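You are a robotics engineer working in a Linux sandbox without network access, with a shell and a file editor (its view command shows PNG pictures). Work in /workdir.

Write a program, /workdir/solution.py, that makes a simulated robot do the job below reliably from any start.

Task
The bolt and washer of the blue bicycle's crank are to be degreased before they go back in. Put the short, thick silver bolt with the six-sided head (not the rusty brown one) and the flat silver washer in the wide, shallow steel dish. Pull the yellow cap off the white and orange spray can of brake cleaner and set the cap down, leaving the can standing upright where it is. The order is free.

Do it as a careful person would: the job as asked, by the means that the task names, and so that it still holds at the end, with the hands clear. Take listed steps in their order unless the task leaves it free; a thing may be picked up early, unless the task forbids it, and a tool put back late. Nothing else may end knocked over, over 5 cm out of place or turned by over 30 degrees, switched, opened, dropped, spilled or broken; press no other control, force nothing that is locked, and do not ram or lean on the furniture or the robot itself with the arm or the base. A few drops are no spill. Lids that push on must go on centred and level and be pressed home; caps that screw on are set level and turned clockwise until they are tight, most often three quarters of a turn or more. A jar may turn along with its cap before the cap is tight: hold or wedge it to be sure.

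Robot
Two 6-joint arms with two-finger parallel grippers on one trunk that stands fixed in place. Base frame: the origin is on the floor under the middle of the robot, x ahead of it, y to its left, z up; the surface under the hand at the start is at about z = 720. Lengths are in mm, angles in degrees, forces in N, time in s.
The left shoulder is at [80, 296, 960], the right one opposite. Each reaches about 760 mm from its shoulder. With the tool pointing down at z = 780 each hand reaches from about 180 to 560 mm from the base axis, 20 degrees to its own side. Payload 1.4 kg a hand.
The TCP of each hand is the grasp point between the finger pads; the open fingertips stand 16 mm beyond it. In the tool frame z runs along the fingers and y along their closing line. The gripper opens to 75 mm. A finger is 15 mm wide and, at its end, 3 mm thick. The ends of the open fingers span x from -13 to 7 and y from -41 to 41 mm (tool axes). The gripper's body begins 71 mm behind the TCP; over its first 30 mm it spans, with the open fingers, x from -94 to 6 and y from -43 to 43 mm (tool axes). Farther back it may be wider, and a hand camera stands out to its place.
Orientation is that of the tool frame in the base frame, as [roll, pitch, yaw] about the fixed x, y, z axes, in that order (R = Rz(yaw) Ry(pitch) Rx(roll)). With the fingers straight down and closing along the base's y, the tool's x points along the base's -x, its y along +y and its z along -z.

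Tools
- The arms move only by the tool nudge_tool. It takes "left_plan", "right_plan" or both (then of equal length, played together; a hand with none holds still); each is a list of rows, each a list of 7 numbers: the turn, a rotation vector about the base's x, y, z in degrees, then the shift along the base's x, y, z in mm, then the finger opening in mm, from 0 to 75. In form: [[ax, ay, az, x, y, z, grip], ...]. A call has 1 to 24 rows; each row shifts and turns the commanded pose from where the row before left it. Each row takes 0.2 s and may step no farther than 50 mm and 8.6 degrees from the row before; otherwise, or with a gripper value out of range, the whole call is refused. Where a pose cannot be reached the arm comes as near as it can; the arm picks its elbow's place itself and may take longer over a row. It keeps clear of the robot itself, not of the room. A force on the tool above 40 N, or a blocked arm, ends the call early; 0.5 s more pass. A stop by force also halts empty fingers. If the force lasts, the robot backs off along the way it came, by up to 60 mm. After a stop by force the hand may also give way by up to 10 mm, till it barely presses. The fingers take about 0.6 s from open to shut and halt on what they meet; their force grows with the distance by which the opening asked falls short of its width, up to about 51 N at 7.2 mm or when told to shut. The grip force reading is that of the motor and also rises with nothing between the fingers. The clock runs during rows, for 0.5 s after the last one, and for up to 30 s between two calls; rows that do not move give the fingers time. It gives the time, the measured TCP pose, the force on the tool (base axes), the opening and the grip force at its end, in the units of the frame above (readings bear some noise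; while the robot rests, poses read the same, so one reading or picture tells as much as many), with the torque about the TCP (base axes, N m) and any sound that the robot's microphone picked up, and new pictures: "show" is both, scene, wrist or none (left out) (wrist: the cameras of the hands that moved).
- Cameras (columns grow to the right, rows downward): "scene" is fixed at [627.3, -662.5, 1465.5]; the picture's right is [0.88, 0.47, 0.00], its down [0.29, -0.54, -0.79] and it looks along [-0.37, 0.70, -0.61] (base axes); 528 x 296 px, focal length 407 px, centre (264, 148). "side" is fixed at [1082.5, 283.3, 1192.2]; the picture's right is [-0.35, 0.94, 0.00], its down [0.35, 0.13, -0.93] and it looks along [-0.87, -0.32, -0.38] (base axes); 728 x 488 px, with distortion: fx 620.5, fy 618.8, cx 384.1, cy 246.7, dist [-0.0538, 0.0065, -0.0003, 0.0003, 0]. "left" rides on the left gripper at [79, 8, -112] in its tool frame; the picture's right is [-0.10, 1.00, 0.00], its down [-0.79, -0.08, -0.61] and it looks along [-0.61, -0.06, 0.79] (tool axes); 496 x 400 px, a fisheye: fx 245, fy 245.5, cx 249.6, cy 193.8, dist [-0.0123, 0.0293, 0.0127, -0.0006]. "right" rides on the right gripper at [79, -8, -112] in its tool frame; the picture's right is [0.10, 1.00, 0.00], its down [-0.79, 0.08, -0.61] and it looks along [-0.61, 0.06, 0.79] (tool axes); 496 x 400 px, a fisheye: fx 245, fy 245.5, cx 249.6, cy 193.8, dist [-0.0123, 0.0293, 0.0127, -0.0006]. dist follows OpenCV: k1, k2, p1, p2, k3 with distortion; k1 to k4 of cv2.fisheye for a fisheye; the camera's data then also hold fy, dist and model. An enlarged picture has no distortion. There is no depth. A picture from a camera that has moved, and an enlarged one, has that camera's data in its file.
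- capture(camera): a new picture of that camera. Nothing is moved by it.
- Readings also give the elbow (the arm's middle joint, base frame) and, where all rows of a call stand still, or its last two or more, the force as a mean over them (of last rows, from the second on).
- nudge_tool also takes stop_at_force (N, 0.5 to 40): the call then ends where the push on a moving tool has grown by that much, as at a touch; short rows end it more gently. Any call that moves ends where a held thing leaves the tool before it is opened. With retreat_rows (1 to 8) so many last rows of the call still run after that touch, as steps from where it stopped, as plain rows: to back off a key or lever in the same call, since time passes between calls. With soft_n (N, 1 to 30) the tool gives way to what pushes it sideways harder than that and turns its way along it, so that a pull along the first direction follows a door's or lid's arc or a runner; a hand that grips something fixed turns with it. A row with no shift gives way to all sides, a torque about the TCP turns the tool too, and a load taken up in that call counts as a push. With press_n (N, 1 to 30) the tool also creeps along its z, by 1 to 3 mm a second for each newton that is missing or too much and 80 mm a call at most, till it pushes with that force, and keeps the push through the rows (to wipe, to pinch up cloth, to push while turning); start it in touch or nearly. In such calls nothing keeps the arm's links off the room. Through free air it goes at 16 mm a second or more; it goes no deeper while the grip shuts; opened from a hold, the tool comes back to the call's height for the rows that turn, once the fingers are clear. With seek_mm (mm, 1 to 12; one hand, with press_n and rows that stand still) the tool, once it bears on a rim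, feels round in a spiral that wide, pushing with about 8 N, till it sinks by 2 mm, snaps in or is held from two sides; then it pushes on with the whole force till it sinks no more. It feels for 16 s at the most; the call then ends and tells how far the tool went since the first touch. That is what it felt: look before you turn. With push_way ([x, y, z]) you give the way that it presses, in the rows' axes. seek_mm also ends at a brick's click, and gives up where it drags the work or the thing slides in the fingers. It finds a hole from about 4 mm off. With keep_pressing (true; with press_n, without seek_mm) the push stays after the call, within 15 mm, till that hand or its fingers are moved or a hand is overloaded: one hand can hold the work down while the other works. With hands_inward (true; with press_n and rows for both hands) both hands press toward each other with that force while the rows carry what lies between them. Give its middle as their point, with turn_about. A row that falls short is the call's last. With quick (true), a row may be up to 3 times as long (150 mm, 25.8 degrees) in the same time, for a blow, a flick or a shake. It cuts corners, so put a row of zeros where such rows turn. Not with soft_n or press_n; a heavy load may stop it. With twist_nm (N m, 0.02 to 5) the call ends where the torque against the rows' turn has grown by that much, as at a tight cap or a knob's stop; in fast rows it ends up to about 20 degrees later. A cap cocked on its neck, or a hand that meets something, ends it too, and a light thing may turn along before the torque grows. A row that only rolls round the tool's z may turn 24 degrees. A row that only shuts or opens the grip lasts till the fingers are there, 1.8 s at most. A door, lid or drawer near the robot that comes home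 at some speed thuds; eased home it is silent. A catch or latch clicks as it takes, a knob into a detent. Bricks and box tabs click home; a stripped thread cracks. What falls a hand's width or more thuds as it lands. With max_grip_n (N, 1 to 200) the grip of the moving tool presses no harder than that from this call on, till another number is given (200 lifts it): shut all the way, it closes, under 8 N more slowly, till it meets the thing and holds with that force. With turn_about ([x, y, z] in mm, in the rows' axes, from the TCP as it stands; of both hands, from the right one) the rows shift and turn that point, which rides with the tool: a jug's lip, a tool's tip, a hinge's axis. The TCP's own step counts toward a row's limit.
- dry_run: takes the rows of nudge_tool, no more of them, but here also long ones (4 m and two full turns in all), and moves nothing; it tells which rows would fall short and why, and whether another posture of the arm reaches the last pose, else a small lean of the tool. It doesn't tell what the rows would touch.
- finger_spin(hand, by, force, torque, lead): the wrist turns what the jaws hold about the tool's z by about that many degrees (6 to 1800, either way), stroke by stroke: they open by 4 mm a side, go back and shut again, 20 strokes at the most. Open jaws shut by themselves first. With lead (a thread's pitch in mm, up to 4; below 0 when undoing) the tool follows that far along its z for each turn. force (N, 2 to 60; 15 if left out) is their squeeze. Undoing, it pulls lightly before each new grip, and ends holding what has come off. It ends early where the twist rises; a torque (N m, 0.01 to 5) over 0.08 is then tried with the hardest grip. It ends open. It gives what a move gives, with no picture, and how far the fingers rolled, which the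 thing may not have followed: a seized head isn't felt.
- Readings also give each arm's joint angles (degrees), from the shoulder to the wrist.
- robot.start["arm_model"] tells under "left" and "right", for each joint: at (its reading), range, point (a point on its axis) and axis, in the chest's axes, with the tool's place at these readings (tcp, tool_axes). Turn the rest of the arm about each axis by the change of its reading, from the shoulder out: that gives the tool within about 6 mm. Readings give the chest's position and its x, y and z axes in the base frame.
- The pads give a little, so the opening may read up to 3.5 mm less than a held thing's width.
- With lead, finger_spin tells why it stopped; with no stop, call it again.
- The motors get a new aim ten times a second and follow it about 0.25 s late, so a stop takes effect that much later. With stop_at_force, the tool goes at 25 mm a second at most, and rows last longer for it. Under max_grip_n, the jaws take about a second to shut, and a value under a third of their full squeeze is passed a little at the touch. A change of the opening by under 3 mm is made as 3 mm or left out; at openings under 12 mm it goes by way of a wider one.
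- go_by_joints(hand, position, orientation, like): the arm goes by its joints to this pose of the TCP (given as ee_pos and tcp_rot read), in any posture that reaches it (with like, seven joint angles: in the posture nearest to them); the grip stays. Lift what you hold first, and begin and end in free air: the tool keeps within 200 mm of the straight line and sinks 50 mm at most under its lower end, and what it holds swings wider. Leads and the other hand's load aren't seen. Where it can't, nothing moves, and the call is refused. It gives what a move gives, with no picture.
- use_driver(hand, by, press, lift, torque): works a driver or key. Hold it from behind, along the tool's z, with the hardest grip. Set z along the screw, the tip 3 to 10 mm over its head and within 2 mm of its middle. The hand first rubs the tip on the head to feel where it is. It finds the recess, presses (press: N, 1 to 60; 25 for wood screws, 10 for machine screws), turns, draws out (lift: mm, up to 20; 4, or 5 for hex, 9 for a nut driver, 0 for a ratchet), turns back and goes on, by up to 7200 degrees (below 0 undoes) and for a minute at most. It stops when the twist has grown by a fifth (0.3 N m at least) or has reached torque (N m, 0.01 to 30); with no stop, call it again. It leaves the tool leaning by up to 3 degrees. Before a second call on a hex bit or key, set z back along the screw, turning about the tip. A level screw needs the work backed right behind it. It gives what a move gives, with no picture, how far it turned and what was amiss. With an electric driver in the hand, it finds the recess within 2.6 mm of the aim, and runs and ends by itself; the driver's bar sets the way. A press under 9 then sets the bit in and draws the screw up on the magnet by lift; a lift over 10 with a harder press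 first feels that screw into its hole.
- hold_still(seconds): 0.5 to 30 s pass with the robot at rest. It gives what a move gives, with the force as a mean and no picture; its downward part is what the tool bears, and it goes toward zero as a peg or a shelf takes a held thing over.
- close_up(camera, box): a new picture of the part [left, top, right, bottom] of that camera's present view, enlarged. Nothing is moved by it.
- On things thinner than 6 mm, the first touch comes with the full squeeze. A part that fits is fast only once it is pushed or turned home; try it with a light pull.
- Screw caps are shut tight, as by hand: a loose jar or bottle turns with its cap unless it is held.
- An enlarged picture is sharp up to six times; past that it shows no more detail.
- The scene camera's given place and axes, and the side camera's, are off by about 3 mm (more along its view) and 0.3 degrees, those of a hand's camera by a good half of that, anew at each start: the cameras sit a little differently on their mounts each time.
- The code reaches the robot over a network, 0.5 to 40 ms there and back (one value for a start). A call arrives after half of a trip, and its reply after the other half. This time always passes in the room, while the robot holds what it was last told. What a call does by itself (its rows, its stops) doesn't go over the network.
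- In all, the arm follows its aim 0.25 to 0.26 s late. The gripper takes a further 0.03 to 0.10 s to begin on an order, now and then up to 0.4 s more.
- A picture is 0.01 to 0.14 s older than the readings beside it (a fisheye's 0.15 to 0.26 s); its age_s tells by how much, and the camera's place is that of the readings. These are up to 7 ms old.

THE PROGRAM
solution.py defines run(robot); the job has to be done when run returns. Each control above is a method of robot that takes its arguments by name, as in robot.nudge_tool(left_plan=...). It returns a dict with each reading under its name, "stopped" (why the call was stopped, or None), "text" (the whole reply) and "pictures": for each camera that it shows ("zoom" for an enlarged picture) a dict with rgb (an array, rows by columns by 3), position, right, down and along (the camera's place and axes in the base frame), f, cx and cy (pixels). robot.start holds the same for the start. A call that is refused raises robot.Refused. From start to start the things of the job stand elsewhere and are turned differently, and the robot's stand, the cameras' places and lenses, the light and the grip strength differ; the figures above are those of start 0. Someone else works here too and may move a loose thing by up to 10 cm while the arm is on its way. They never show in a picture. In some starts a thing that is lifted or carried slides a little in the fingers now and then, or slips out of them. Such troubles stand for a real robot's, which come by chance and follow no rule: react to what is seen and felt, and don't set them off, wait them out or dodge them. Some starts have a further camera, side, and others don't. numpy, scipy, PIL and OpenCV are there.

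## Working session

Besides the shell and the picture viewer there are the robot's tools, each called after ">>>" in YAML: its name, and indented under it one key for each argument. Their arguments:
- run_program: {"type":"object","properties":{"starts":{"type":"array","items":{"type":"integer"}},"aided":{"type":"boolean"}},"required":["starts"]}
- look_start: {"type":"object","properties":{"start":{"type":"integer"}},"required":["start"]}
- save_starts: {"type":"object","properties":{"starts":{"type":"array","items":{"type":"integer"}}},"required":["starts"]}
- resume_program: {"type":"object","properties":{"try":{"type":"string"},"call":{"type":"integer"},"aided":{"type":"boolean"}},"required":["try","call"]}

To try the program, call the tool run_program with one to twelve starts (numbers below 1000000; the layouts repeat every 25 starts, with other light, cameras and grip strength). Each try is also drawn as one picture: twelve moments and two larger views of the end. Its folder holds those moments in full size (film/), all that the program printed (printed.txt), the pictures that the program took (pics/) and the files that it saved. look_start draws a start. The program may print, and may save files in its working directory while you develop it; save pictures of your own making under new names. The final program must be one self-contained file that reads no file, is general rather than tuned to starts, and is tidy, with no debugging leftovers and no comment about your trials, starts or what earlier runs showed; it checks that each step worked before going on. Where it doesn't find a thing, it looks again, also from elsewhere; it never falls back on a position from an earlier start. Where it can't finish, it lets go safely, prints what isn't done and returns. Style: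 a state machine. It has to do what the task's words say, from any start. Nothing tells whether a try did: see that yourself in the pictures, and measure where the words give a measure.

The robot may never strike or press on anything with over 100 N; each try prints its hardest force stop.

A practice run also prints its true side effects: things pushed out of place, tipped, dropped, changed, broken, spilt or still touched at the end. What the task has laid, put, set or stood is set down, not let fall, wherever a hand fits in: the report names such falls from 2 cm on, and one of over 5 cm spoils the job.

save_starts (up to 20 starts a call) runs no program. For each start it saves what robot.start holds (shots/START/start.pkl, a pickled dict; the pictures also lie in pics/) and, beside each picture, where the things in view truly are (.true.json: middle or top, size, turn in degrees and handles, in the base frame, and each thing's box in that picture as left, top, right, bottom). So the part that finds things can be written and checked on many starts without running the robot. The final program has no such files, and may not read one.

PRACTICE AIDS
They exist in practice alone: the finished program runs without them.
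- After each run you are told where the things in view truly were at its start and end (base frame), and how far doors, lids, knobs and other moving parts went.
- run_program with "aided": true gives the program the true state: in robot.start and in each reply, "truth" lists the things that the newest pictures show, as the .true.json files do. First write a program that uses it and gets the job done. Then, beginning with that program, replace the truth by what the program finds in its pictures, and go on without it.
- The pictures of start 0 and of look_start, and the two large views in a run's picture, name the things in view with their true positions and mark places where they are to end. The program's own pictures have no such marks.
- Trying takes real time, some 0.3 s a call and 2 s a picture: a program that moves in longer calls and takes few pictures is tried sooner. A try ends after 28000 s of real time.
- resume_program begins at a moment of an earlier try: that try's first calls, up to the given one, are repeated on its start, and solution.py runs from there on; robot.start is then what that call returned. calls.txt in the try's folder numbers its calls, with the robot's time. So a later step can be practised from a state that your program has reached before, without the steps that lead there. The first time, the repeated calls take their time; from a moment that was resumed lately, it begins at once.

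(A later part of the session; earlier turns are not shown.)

```bash
cd /workdir && wc -l parts/* && ls runs | tail -20
```

```text
  115 parts/10_geometry.py
  199 parts/20_pictures.py
  251 parts/30_finding.py
  256 parts/40_arm.py
   77 parts/50_rig.py
  146 parts/55_room.py
  415 parts/60_job.py
 1459 total
006_start16
006_start19
006_start2
006_start21
006_start3
006_start5
006_start7
006_start8
006_start9
007_start0
008_start0
009_start0
010_start0
011_start4
012_start14
013_start14
014_start0
014_start12
014_start3
014_start7
```

```bash
cd /workdir && cat parts/10_geometry.py parts/20_pictures.py
```

```text
"""Put the crank bolt and its washer in the steel dish and take the cap off the spray can.

The scene camera gives a top-down map of the speckled work top. Each picture of a hand camera is
laid on that map, which tells where the hand truly is, whatever its joints read. The things are
found by fitting their outlines to the pictures. A state machine (Job) then does the three parts.

Lengths are in mm, angles in degrees. A stance is (x, y, z, heading, tilt): the place of the TCP,
with the fingers leaning by tilt from straight down toward heading and their closing line level.
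"""
import copy
import itertools
from dataclasses import dataclass, replace

import cv2
import numpy as np
from scipy import ndimage
from scipy.optimize import least_squares
from scipy.sparse.csgraph import dijkstra
from scipy.spatial.distance import cdist
from scipy.spatial.transform import Rotation

TABLE = 720.0
WORK_AREA = (190, 780, -420, 460)

CAN_RADIUS, CAP_FOOT, CAP_HEIGHT = 33.0, 130.0, 46.0
DISH_RADIUS, DISH_FLOOR_RADIUS, DISH_HEIGHT, DISH_FLOOR = 74.0, 63.0, 42.0, 13.0
WASHER_RADIUS, WASHER_HOLE, WASHER_HEIGHT = 11.0, 4.2, 2.0
BOLT_HEIGHT = 24.0

OPEN = 75.0
SEEN_TIP = np.array([5.4, 2.4, 16.0])
UP = np.array([0.0, 0.0, 1.0])


class Trouble(Exception):
    """A step did not work out."""


# ---------------------------------------------------------------------------------- geometry

def pose(rotation, position):
    rotation = np.asarray(rotation, float)
    result = np.zeros(rotation.shape[:-2] + (4, 4))
    result[..., :3, :3], result[..., :3, 3], result[..., 3, 3] = rotation, position, 1.0
    return result


def turn(vector):
    return Rotation.from_rotvec(np.array(vector, float), degrees=True).as_matrix()


def turn_between(first, second):
    relative = second[..., :3, :3] @ np.swapaxes(first[..., :3, :3], -1, -2)
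    return Rotation.from_matrix(relative).as_rotvec(degrees=True)


def moved(base, change):
    """The pose turned about its own place by change[:3] and shifted by change[3:]."""
    return pose(turn(change[:3]) @ base[:3, :3], base[:3, 3] + change[3:])


def carry(frame, points):
    return points @ np.swapaxes(frame[..., :3, :3], -1, -2) + frame[..., None, :3, 3]


def stance_pose(stance):
    stance = np.asarray(stance, float)
    heading, tilt = np.radians(stance[..., 3]), np.radians(stance[..., 4])
    ahead = np.stack([np.cos(heading), np.sin(heading), 0 * heading], -1)
    down = np.array([0.0, 0.0, -1.0])
    sin, cos = np.sin(tilt)[..., None], np.cos(tilt)[..., None]
    x_axis, z_axis = sin * down - cos * ahead, sin * ahead + cos * down
    return pose(np.stack([x_axis, np.cross(z_axis, x_axis), z_axis], -1), stance[..., :3])


def pose_stance(frame):
    heading = np.arctan2(-frame[0, 1], frame[1, 1])
    ahead = frame[0, 2] * np.cos(heading) + frame[1, 2] * np.sin(heading)
    return np.r_[frame[:3, 3], np.degrees([heading, np.arctan2(ahead, -frame[2, 2])])]


def shifted(stance, ahead=0.0, aside=0.0, up=0.0):
    """The stance moved along its heading, to the left of it and upward."""
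    result = np.array(stance, float)
    heading = np.radians(result[..., 3])
    result[..., 0] += ahead * np.cos(heading) - aside * np.sin(heading)
    result[..., 1] += ahead * np.sin(heading) + aside * np.cos(heading)
    result[..., 2] += up
    return result


def level_way(stance):
    return np.array([np.cos(np.radians(stance[3])), np.sin(np.radians(stance[3])), 0.0])


def apart(first, second):
    return np.linalg.norm(first[..., :2] - second[..., :2], axis=-1)


def circle(radius, count):
    angles = np.linspace(0, 2 * np.pi, count, endpoint=False)
    return radius * np.column_stack([np.cos(angles), np.sin(angles), 0 * angles])


def grid(area, step, z=TABLE):
    xs, ys = np.arange(area[0], area[1], step), np.arange(area[2], area[3], step)
    points = np.empty((len(xs), len(ys), 3), np.float32)
    points[..., 0], points[..., 1], points[..., 2] = xs[:, None], ys[None], z
    return points


def around(centre, reach):
    return centre[0] - reach, centre[0] + reach, centre[1] - reach, centre[1] + reach


# ---------------------------------------------------------------------------------- pictures

def blur(image, sigma):
    return cv2.GaussianBlur(image, (0, 0), sigma)


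def log_grey(rgb):
    return np.log(cv2.cvtColor(rgb, cv2.COLOR_RGB2GRAY).astype(np.float32) + 12)


class View:
    """A picture with its camera's lens and pose; free marks the pixels that no finger hides."""

    def __init__(self, picture):
        self.rgb = np.ascontiguousarray(picture["rgb"][..., :3], np.uint8)
        self.size = np.array(self.rgb.shape[1::-1])
        self.focal = np.array([picture["f"], picture.get("fy", picture["f"])], float)
        self.centre = np.array([picture["cx"], picture["cy"]], float)
        self.fisheye = picture["dist"] if picture.get("model") == "fisheye" else None
        axes = np.column_stack([picture["right"], picture["down"], picture["along"]])
        self.pose = pose(Rotation.from_matrix(axes).as_matrix(), picture["position"])
        self.located = False
        self.free = np.ones(self.rgb.shape[:2], np.uint8)
        if self.fisheye is not None:
            self.free = cv2.circle(0 * self.free, self.centre.astype(int).tolist(), 255, 1, -1)

    @property
    def place(self):
        return self.pose[:3, 3]

    def project(self, points):
        local = (points - self.place) @ self.pose[:3, :3]
        if self.fisheye is None:
            scale = 1 / np.maximum(local[..., 2], 1.0)
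        else:
            radius = np.hypot(local[..., 0], local[..., 1]) + 1e-6
            angle = np.arctan2(radius, local[..., 2])
            scale = angle * np.polyval([*self.fisheye[3::-1], 1.0], angle ** 2) / radius
        return local[..., :2] * scale[..., None] * self.focal + self.centre

    def sees(self, pixels):
        inside = np.all((pixels > 1) & (pixels < self.size - 2), -1)
        index = np.clip(pixels, 0, self.size - 1).astype(int)
        return inside & (self.free[index[..., 1], index[..., 0]] > 0)

    def shows(self, point, radius):
        return self.sees(self.project(point + circle(radius, 8))).mean() >= 0.5

    def sample(self, image, points):
        """The image's values at a two-dimensional array of points, and which of them are seen."""
        pixels = self.project(points).astype(np.float32)
        return cv2.remap(image, pixels, None, cv2.INTER_LINEAR), self.sees(pixels)

    def recast(self, points, change):
        """Where the rays to these points would meet the top if the camera were moved by change."""
        rays, place = (points - self.place) @ turn(change[:3]).T, self.place + change[3:]
        return place + rays * (TABLE - place[2]) / rays[:, 2:]

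    def pixel_size(self, points):
        return np.linalg.norm(points - self.place, axis=-1) / self.focal[0]

    def hide(self, parts, border):
        """Mark the convex bodies as hiding what lies behind them."""
        hidden = np.zeros_like(self.free)
        for points in parts:
            pixels = np.clip(self.project(points), -5000, 5000).astype(np.int32)
            cv2.fillConvexPoly(hidden, cv2.convexHull(pixels), 1)
        self.free[cv2.dilate(hidden, np.ones((2 * border + 1,) * 2, np.uint8)) > 0] = 0


def tile_boxes(view, points, zoom):
    """Boxes of a view that, enlarged by zoom, cover these points."""
    pixels = view.project(points)
    pixels = pixels[view.sees(pixels)]
    size = (view.size if view.fisheye is None else np.full(2, view.size[0])) / zoom
    boxes = []
    while len(pixels):
        top = pixels[:, 1].min()
        band = pixels[:, 1] < top + 0.85 * size[1]
        left = pixels[band, 0].min()
        corner = np.clip([left, top] - 0.05 * size, 0, view.size - size)
        boxes.append(np.r_[corner, corner + size].astype(int).tolist())
        pixels = pixels[~(band & (pixels[:, 0] < left + 0.85 * size[0]))]
    return boxes


class TableMap:
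    """The work top's speckle seen from above, at one pixel to the millimetre."""

    AREA = (150, 900, -600, 600)
    PASSES = ((2, 15, 30, 12, 5.0), (2, 12, 7, 10, 2.5), (1, 18, 5, 18, 1.0))

    def __init__(self, tiles):
        self.points = grid(self.AREA, 1)
        self.speckle = np.zeros(self.points.shape[:2], np.float32)
        self.known = np.zeros(self.speckle.shape, bool)
        for tile in tiles:
            speckle, seen = self.flatten(tile, 1)
            self.speckle[seen & ~self.known] = speckle[seen & ~self.known]
            self.known |= seen
        self.layers = [(self.speckle.copy(), self.known.copy(), tiles[0].place)]
        self.level = np.zeros(self.speckle.shape, np.float32)
        self.unlike = np.ones(self.speckle.shape, np.float32)

    def flatten(self, view, step):
        points = self.points[::step, ::step]
        grey, seen = view.sample(log_grey(view.rgb), points)
        distance = np.linalg.norm(points - view.place, axis=-1)
        seen &= distance ** 2 / (view.place[2] - TABLE) / view.focal[0] < 5
        weight = seen.astype(np.float32)
        fine, coarse = (blur(grey * weight, size / step) / (blur(weight, size / step) + 1e-4)
                        for size in (1.5, 9.0))
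        return np.tanh((fine - coarse) / 0.12) * weight, seen

    def add(self, view):
        """Take in a located view. Where two views agree, they show the top itself."""
        speckle, seen = self.flatten(view, 1)
        fresh = seen & (self.level < 0.5) & (~self.known | (len(self.layers) > 1))
        self.speckle[fresh] = speckle[fresh]
        self.known |= seen
        for other, other_seen, other_place in self.layers:
            energy = blur(speckle ** 2, 7) * blur(other ** 2, 7)
            agreement = blur(speckle * other, 7) / np.sqrt(energy + 1e-6) * (seen & other_seen)
            better = agreement > np.maximum(self.level, 0.5)
            self.speckle[better] = (speckle[better] + other[better]) / 2
            self.level = np.maximum(self.level, agreement)
            if np.linalg.norm(view.place - other_place) > 200:
                difference = blur(speckle - other, 1.5) ** 2 + ~(seen & other_seen)
                self.unlike = np.minimum(self.unlike, np.sqrt(blur(difference, 4)))
        self.layers.append((speckle, seen, view.place))

    def match(self, view, step, half, search, stride):
        """Pairs of points: where patches of the view seem to lie, and where the map has them."""
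        speckle, seen = self.flatten(view, step)
        reference, known = self.speckle[::step, ::step], self.known[::step, ::step]
        usable = (cv2.blur(seen.astype(np.float32), (2 * half + 1,) * 2) > 0.8) & known
        wide, pairs = half + search, []
        for i, j in itertools.product(*(range(wide, n - wide, stride) for n in speckle.shape)):
            if not usable[i, j]:
                continue
            fit = cv2.matchTemplate(reference[i - wide:i + wide + 1, j - wide:j + wide + 1],
                                    speckle[i - half:i + half + 1, j - half:j + half + 1],
                                    cv2.TM_CCOEFF_NORMED)
            _, best, _, (b, a) = cv2.minMaxLoc(fit)
            if best > 0.4 and 0 < a < 2 * search and 0 < b < 2 * search:
                offset = [a + peak_offset(*fit[a - 1:a + 2, b]), b + peak_offset(*fit[a, b - 1:b + 2])]
                seeming = self.points[i * step, j * step]
                pairs.append([seeming, seeming + step * np.r_[np.array(offset) - search, 0]])
        return np.array(pairs, float).reshape(-1, 2, 3)

    def locate(self, view, roughly_known):
        """Correct the view's pose so that its picture lies on the map; tell whether that worked."""
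        trial = copy.copy(view)
        for step, half, search, stride, tolerance in self.PASSES[roughly_known:]:
            pairs = self.match(trial, step, half, search, stride)
            if len(pairs) < 12:
                return False
            _, good = cv2.findHomography(pairs[:, 0, :2], pairs[:, 1, :2], cv2.RANSAC, tolerance)
            if good is None or good.sum() < 12:
                return False
            pairs = pairs[good.ravel() > 0]

            def misfit(change):
                hits = trial.recast(pairs[:, 0], change)
                return np.r_[(hits - pairs[:, 1])[:, :2].ravel(), 0.02 * change]

            fit = least_squares(misfit, np.zeros(6), loss="soft_l1", f_scale=tolerance / 3)
            trial.pose = moved(trial.pose, fit.x)
        doubt = np.sqrt(np.diag(np.linalg.inv(fit.jac.T @ fit.jac)))
        if len(pairs) < 20 or doubt[:3].max() > 1.0:
            return False
        view.pose = trial.pose
        return True

    def scene_error(self, scene, views):
        """The turn of the scene camera that makes its map agree best with located views."""
        matches = [self.match(view, *self.PASSES[-1][:4]) for view in views]
        matches = [pairs[np.linalg.norm(pairs[:, 0] - pairs[:, 1], axis=1) < 1.5] for pairs in matches]

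        def misfit(changes):
            back = np.r_[-changes[:3], 0, 0, 0]
            gaps = [scene.recast(view.recast(pairs[:, 0], change), back) - pairs[:, 1]
                    for view, pairs, change in zip(views, matches, changes[3:].reshape(-1, 6))]
            return np.r_[np.vstack(gaps)[:, :2].ravel(), changes[:3]]

        fit = least_squares(misfit, np.zeros(3 + 6 * len(views)), loss="soft_l1", f_scale=0.5)
        return np.r_[fit.x[:3], 0, 0, 0]

    def roughness(self, places, radius):
        """How unlike the views are within radius of the places: near zero where the top is bare."""
        worst = cv2.dilate(self.unlike, cv2.getStructuringElement(cv2.MORPH_ELLIPSE, (2 * radius + 1,) * 2))
        index = np.moveaxis(places[..., :2] - [self.AREA[0], self.AREA[2]], -1, 0)
        return ndimage.map_coordinates(worst, index, order=0, cval=1.0)


def peak_offset(before, peak, after):
    return 0.5 * (before - after) / (before - 2 * peak + after - 1e-9)
```

```bash
cd /workdir && cat parts/30_finding.py
```

```text
# ---------------------------------------------------------------------------------- finding things

@dataclass(frozen=True)
class Shape:
    """A thing made of coaxial cylinders (from, to, radius) about its middle.

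    rings are further circles (along the axis, radius) that show as edges. lies lists the ways
    in which it can rest, as (height of the middle, rise of the axis). marks are level circles
    (height, radius) to look for all over the top. grain is the mm per pixel at which it is fitted.
    A hollow thing shows its lower rings only through its mouth, which has that radius.
    """
    name: str
    solids: tuple
    rings: tuple
    lies: tuple
    marks: tuple
    grain: float
    least_fit: float
    mouth: float = 0.0

    @property
    def circles(self):
        return [(z, radius) for low, high, radius in self.solids for z in (low, high)] + list(self.rings)

    @property
    def size(self):
        return max(np.hypot(z, radius) for z, radius in self.circles)

    def raised(self, floor):
        return replace(self, lies=tuple((height + floor, rise) for height, rise in self.lies),
                       marks=tuple((height + floor, radius) for height, radius in self.marks))

    def points(self, found):
        """Points on the thing's circles, where it was found."""
        rotation = Rotation.align_vectors([found.axis], [UP])[0].as_matrix()
        return np.vstack([circle(radius, 10) + (0, 0, z) for z, radius in self.circles]) @ rotation.T + found.place

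    def axes(self):
        for height, rise in self.lies:
            for heading in [0] if abs(rise) == 90 else range(0, 360, 15):
                yield height, turn([0, 0, heading]) @ turn([0, 90 - rise, 0])

    def edges(self, eye):
        """Short lines along the edges that are seen from eye, all in the thing's own frame."""
        lines, spacing = [], 2 * self.grain
        bearing, distance = np.arctan2(eye[1], eye[0]), np.hypot(*eye[:2])
        for z, radius in self.circles:
            ring = circle(radius, int(2 * np.pi * radius / spacing)) + (0, 0, z)
            lines.append(np.stack([ring, np.roll(ring, 1, 0)], 1))
        for (low, high, radius), side in itertools.product(self.solids, (-1, 1)):
            if distance > radius:
                angle = bearing + side * np.arccos(radius / distance)
                heights = np.linspace(low, high, int((high - low) / spacing) + 2)
                flank = np.outer(heights, [0, 0, 1]) + radius * np.array([np.cos(angle), np.sin(angle), 0])
                lines.append(np.stack([flank[:-1], flank[1:]], 1))
        lines = np.vstack(lines)
        middles = lines.mean(1)
        ways = unit(eye - middles)
        sight = middles + np.linspace(0.01, 1.4, 60)[:, None, None] ** 2 * self.size * ways
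        radial, hidden = np.hypot(sight[..., 0], sight[..., 1]), np.zeros(len(lines), bool)
        for low, high, radius in self.solids:
            hidden |= ((sight[..., 2] > low) & (sight[..., 2] < high) & (radial < radius - 0.2)).any(0)
        if self.mouth:
            passing = middles - ways * middles[:, 2:] / ways[:, 2:]
            hidden |= np.linalg.norm(passing, axis=1) > self.mouth + 0.5
        return lines[~hidden]


WASHER = Shape("washer", (), ((0.8, WASHER_RADIUS), (0.8, WASHER_HOLE)), ((1.0, 90),),
               ((2.0, WASHER_RADIUS), (2.0, WASHER_HOLE)), 0.4, 0.66)
BOLT = Shape("bolt", ((-15.0, -1.0, 4.0), (-1.0, 1.0, 9.5), (1.0, 9.0, 7.5)), (),
             ((15.0, 90), (9.0, -90), (9.3, 21), (9.4, -14)), ((24.0, 7.5), (15.0, 9.5)), 0.45, 0.47)
DISH = Shape("dish", (), ((0.0, DISH_RADIUS), (DISH_FLOOR - DISH_HEIGHT, DISH_FLOOR_RADIUS)),
             ((DISH_HEIGHT, 90),), ((DISH_HEIGHT, DISH_RADIUS),), 1.0, 0.3, DISH_RADIUS)
CAN = Shape("can", ((-85.0, 42.0, 32.0), (42.0, 86.5, 32.0)), (), ((88.0, 90),), (), 0.9, 0.4)
BARE_CAN = replace(CAN, solids=CAN.solids[:1], marks=((CAP_FOOT, 32.0),))
CAP = Shape("cap", ((-23.0, 22.0, 32.5),), (), ((23.0, 90), (33.0, 0)), (), 0.9, 0.4)


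@dataclass
class Found:
    place: np.ndarray
    axis: np.ndarray
    fit: float


def unit(vectors):
    return vectors / np.linalg.norm(vectors, axis=-1, keepdims=True)


def edge_field(rgb, seen, floor):
    """Each pixel's edge as a doubled direction, of length one where the edge is distinct."""
    image = blur(np.log(rgb.astype(np.float32) + 12), 1.0)
    down, right = (cv2.Sobel(image, cv2.CV_32F, *order, scale=1 / 8) for order in ((0, 1), (1, 0)))
    field = np.dstack([(down ** 2 - right ** 2).mean(2), 2 * (down * right).mean(2)])
    strength = (down ** 2 + right ** 2).mean(2)
    usable = cv2.erode(seen.astype(np.uint8), np.ones((5, 5), np.uint8))
    return field * (usable / (strength + floor ** 2))[..., None]


def stencil(lines, half):
    """What edge_field shows of these lines, which are in pixels from the stencil's middle."""
    way = (lines[:, 1] - lines[:, 0]) @ [1, 1j]
    doubled = -way ** 2 / (abs(way) + 1e-9) / abs(way).sum()
    result, places = np.zeros((2 * half + 1,) * 2, complex), lines.mean(1) + half
    for corner in itertools.product((0, 1), repeat=2):
        index = np.floor(places).astype(int) + corner
        np.add.at(result, tuple(np.clip(index, 0, 2 * half).T), doubled * (1 - abs(index - places)).prod(1))
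    return np.dstack([result.real, result.imag]).astype(np.float32)


def outline_fits(view, shape, near, places):
    """How well the shape's outline fits the view, for each way it can lie and each of the places."""
    middle = np.r_[near[:2], TABLE + shape.lies[0][0]]
    sight = middle - view.place
    first = unit(np.cross(sight, [0.1, 1.0, 0.0]))
    across = np.array([first, np.cross(unit(sight), first)])

    def flat(points):
        rays = points - view.place
        return rays @ across.T * (sight @ sight / (rays @ sight))[..., None] / shape.grain

    shifts = flat(places + (0, 0, shape.lies[0][0]))
    half = int(1.25 * shape.size / shape.grain) + int(8 / shape.grain)
    reach = int(abs(shifts).max()) + 2
    steps = np.arange(-half - reach, half + reach + 1) * shape.grain
    points = middle + steps[:, None, None] * across[0] + steps[None, :, None] * across[1]
    excess = shape.grain / view.pixel_size(middle)
    field = edge_field(*view.sample(blur(view.rgb, 0.5 * excess) if excess > 1.3 else view.rgb, points), 0.02)
    index = (shifts[..., ::-1] + reach).astype(np.float32)
    fits = []
    for height, rotation in shape.axes():
        centre = np.r_[near[:2], TABLE + height]
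        lines = flat(shape.edges((view.place - centre) @ rotation) @ rotation.T + centre)
        fit = cv2.matchTemplate(field, stencil(lines, half), cv2.TM_CCORR)
        fits.append(cv2.remap(fit, index, None, cv2.INTER_LINEAR))
    return np.array(fits)


def fit_shape(views, shape, near, reach, votes, places=None):
    """The shape's best fit within reach of a place, as the mean of the votes best views."""
    middle = np.r_[near[:2], TABLE + shape.lies[0][0]]
    views = [view for view in views if view.shows(middle, shape.size / 2)]
    views = sorted(views, key=lambda view: view.pixel_size(middle))[:2 * votes + 1]
    if not views:
        return Found(middle, UP, 0.0)
    places = grid(around(near, reach), shape.grain) if places is None else places
    fits = np.sort([outline_fits(view, shape, near, places) for view in views], 0)[-votes:].mean(0)
    way, i, j = np.unravel_index(fits.argmax(), fits.shape)
    height, rotation = list(shape.axes())[way]
    return Found(places[i, j] + (0, 0, height), rotation[:, 2], float(fits.max()))


def follow(views, shape, place, reach, rise=0):
    """The best place near the given one for a large upright thing, and the share of it that is in sight.

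    The fit counts only what is in sight, and holds from close by as well.
    """
    steps = np.arange(-reach, reach + 0.1, reach / 12)
    offsets = np.array(list(itertools.product(steps, steps, np.arange(-rise, rise + 1, 2))))
    fits, shares = np.zeros((2, len(offsets)))
    for view in views:
        lines = shape.edges(view.place - place)[::2] + place
        pixels = view.project(lines + offsets[:, None, None])
        middles, way = pixels.mean(2).astype(np.float32), (pixels[:, :, 1] - pixels[:, :, 0]) @ [1j, 1]
        field = cv2.remap(edge_field(view.rgb, view.free, 0.025), middles, None, cv2.INTER_LINEAR) @ [1, -1j]
        fits -= (field * (way / (abs(way) + 1e-9)) ** 2).real.mean(1)
        shares += view.sees(middles).mean(1)
    fits /= np.maximum(shares, 0.5)
    best = fits.argmax()
    return Found(place + offsets[best], UP, float(fits[best])), shares[best]


def peaks(score, places, count, apart):
    score, found = score.copy(), []
    for _ in range(count):
        found.append(places[np.unravel_index(score.argmax(), score.shape)])
        score[np.linalg.norm(places - found[-1], axis=-1) < apart] = -np.inf
    return found


def mark_scores(views, shape, area, votes):
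    """All over the area, how well the shape's level circles show in the views."""
    step = 2 * shape.grain
    coarse, scores = grid(area, step)[::10, ::10], []
    for view in views:
        score = np.zeros(grid(area, step).shape[:2], np.float32)
        rows, columns = np.nonzero(view.sees(view.project(coarse)))
        if len(rows):
            part = np.s_[max(rows.min() - 2, 0) * 10:(rows.max() + 3) * 10,
                         max(columns.min() - 2, 0) * 10:(columns.max() + 3) * 10]
            for height, radius in shape.marks:
                field = edge_field(*view.sample(view.rgb, grid(area, step, TABLE + height)[part]), 0.02)
                ring, half = circle(radius / step, 200)[:, :2], int(radius / step) + 2
                field = np.pad(field, ((half, half), (half, half), (0, 0)))
                kernel = stencil(np.stack([ring, np.roll(ring, 1, 0)], 1), half)
                score[part] += cv2.matchTemplate(field, kernel, cv2.TM_CCORR) / len(shape.marks)
        scores.append(ndimage.maximum_filter(score, 3))
    return np.sort(scores, 0)[-votes:].mean(0), grid(area, step)


def yellow(rgb):
    red, green, blue = np.moveaxis(rgb.astype(np.float32) + 1, -1, 0)
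    return ((blue < 0.55 * green) & (green > 0.58 * red) & (green < 1.1 * red) & (red > 50)).astype(np.float32)


def cap_scores(views, area, foot, votes):
    """All over the area, how much of a cap with its foot at this height would be yellow."""
    places, scores = grid(area, 4), []
    samples = np.vstack([circle(26, 8) + (0, 0, foot + z) for z in (6, 22, 38)])
    for view in views:
        mask = yellow(view.rgb)
        values, seen = np.moveaxis([view.sample(mask, places + sample) for sample in samples], 1, 0)
        scores.append((values * seen).mean(0))
    return np.sort(scores, 0)[-votes:].mean(0), places


def best_fit(views, shape, area, votes, allowed=None):
    """The place in the area that looks most like the shape."""
    if shape.marks:
        scores, places = mark_scores(views, shape, area, votes)
    else:
        scores, places = cap_scores(views, area, CAP_FOOT if shape is CAN else 0.0, votes + 1)
    if allowed:
        scores[~allowed(places)] = 0
    reach = 16 * shape.grain
    best = max((fit_shape(views, shape, place, reach, votes) for place in peaks(scores, places, 5, shape.size)),
               key=lambda found: found.fit)
    return fit_shape(views, shape, best.place, reach / 2, votes)


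def mount_error(views, mount, opening):
    """How far the hand's camera sits from its given place, by where it sees the fingertips.

    The views have their poses in the tool frame and show different backgrounds.
    """
    half, tips = opening / 2 + SEEN_TIP[1], []
    for side in (-1, 1):
        points = grid((-4, 16, side * half - 9, side * half + 9), 0.1, SEEN_TIP[2])
        grey = blur(np.max([view.sample(log_grey(view.rgb), points)[0] for view in views], 0), 1.5)
        labels = ndimage.label(grey < (np.percentile(grey[:15], 10) + np.percentile(grey, 60)) / 2)[0]
        finger = labels == np.bincount(labels[0], labels[0] > 0).argmax()
        last = np.nonzero(finger.sum(1) >= 12)[0].max(initial=0)
        if last < 20 or not 25 < finger[last - 10].sum() < 52:
            return np.zeros(3)
        tips.append((points[last, 0, 0], points[last - 10][finger[last - 10], 1].mean(), SEEN_TIP[2]))
    scale = (tips[1][1] - tips[0][1]) / (2 * half)
    error = SEEN_TIP * (1, 0, 1) - (np.mean(tips, 0) - mount[:3, 3]) / scale - mount[:3, 3]
    return error if np.linalg.norm(error) < 8 else np.zeros(3)
```

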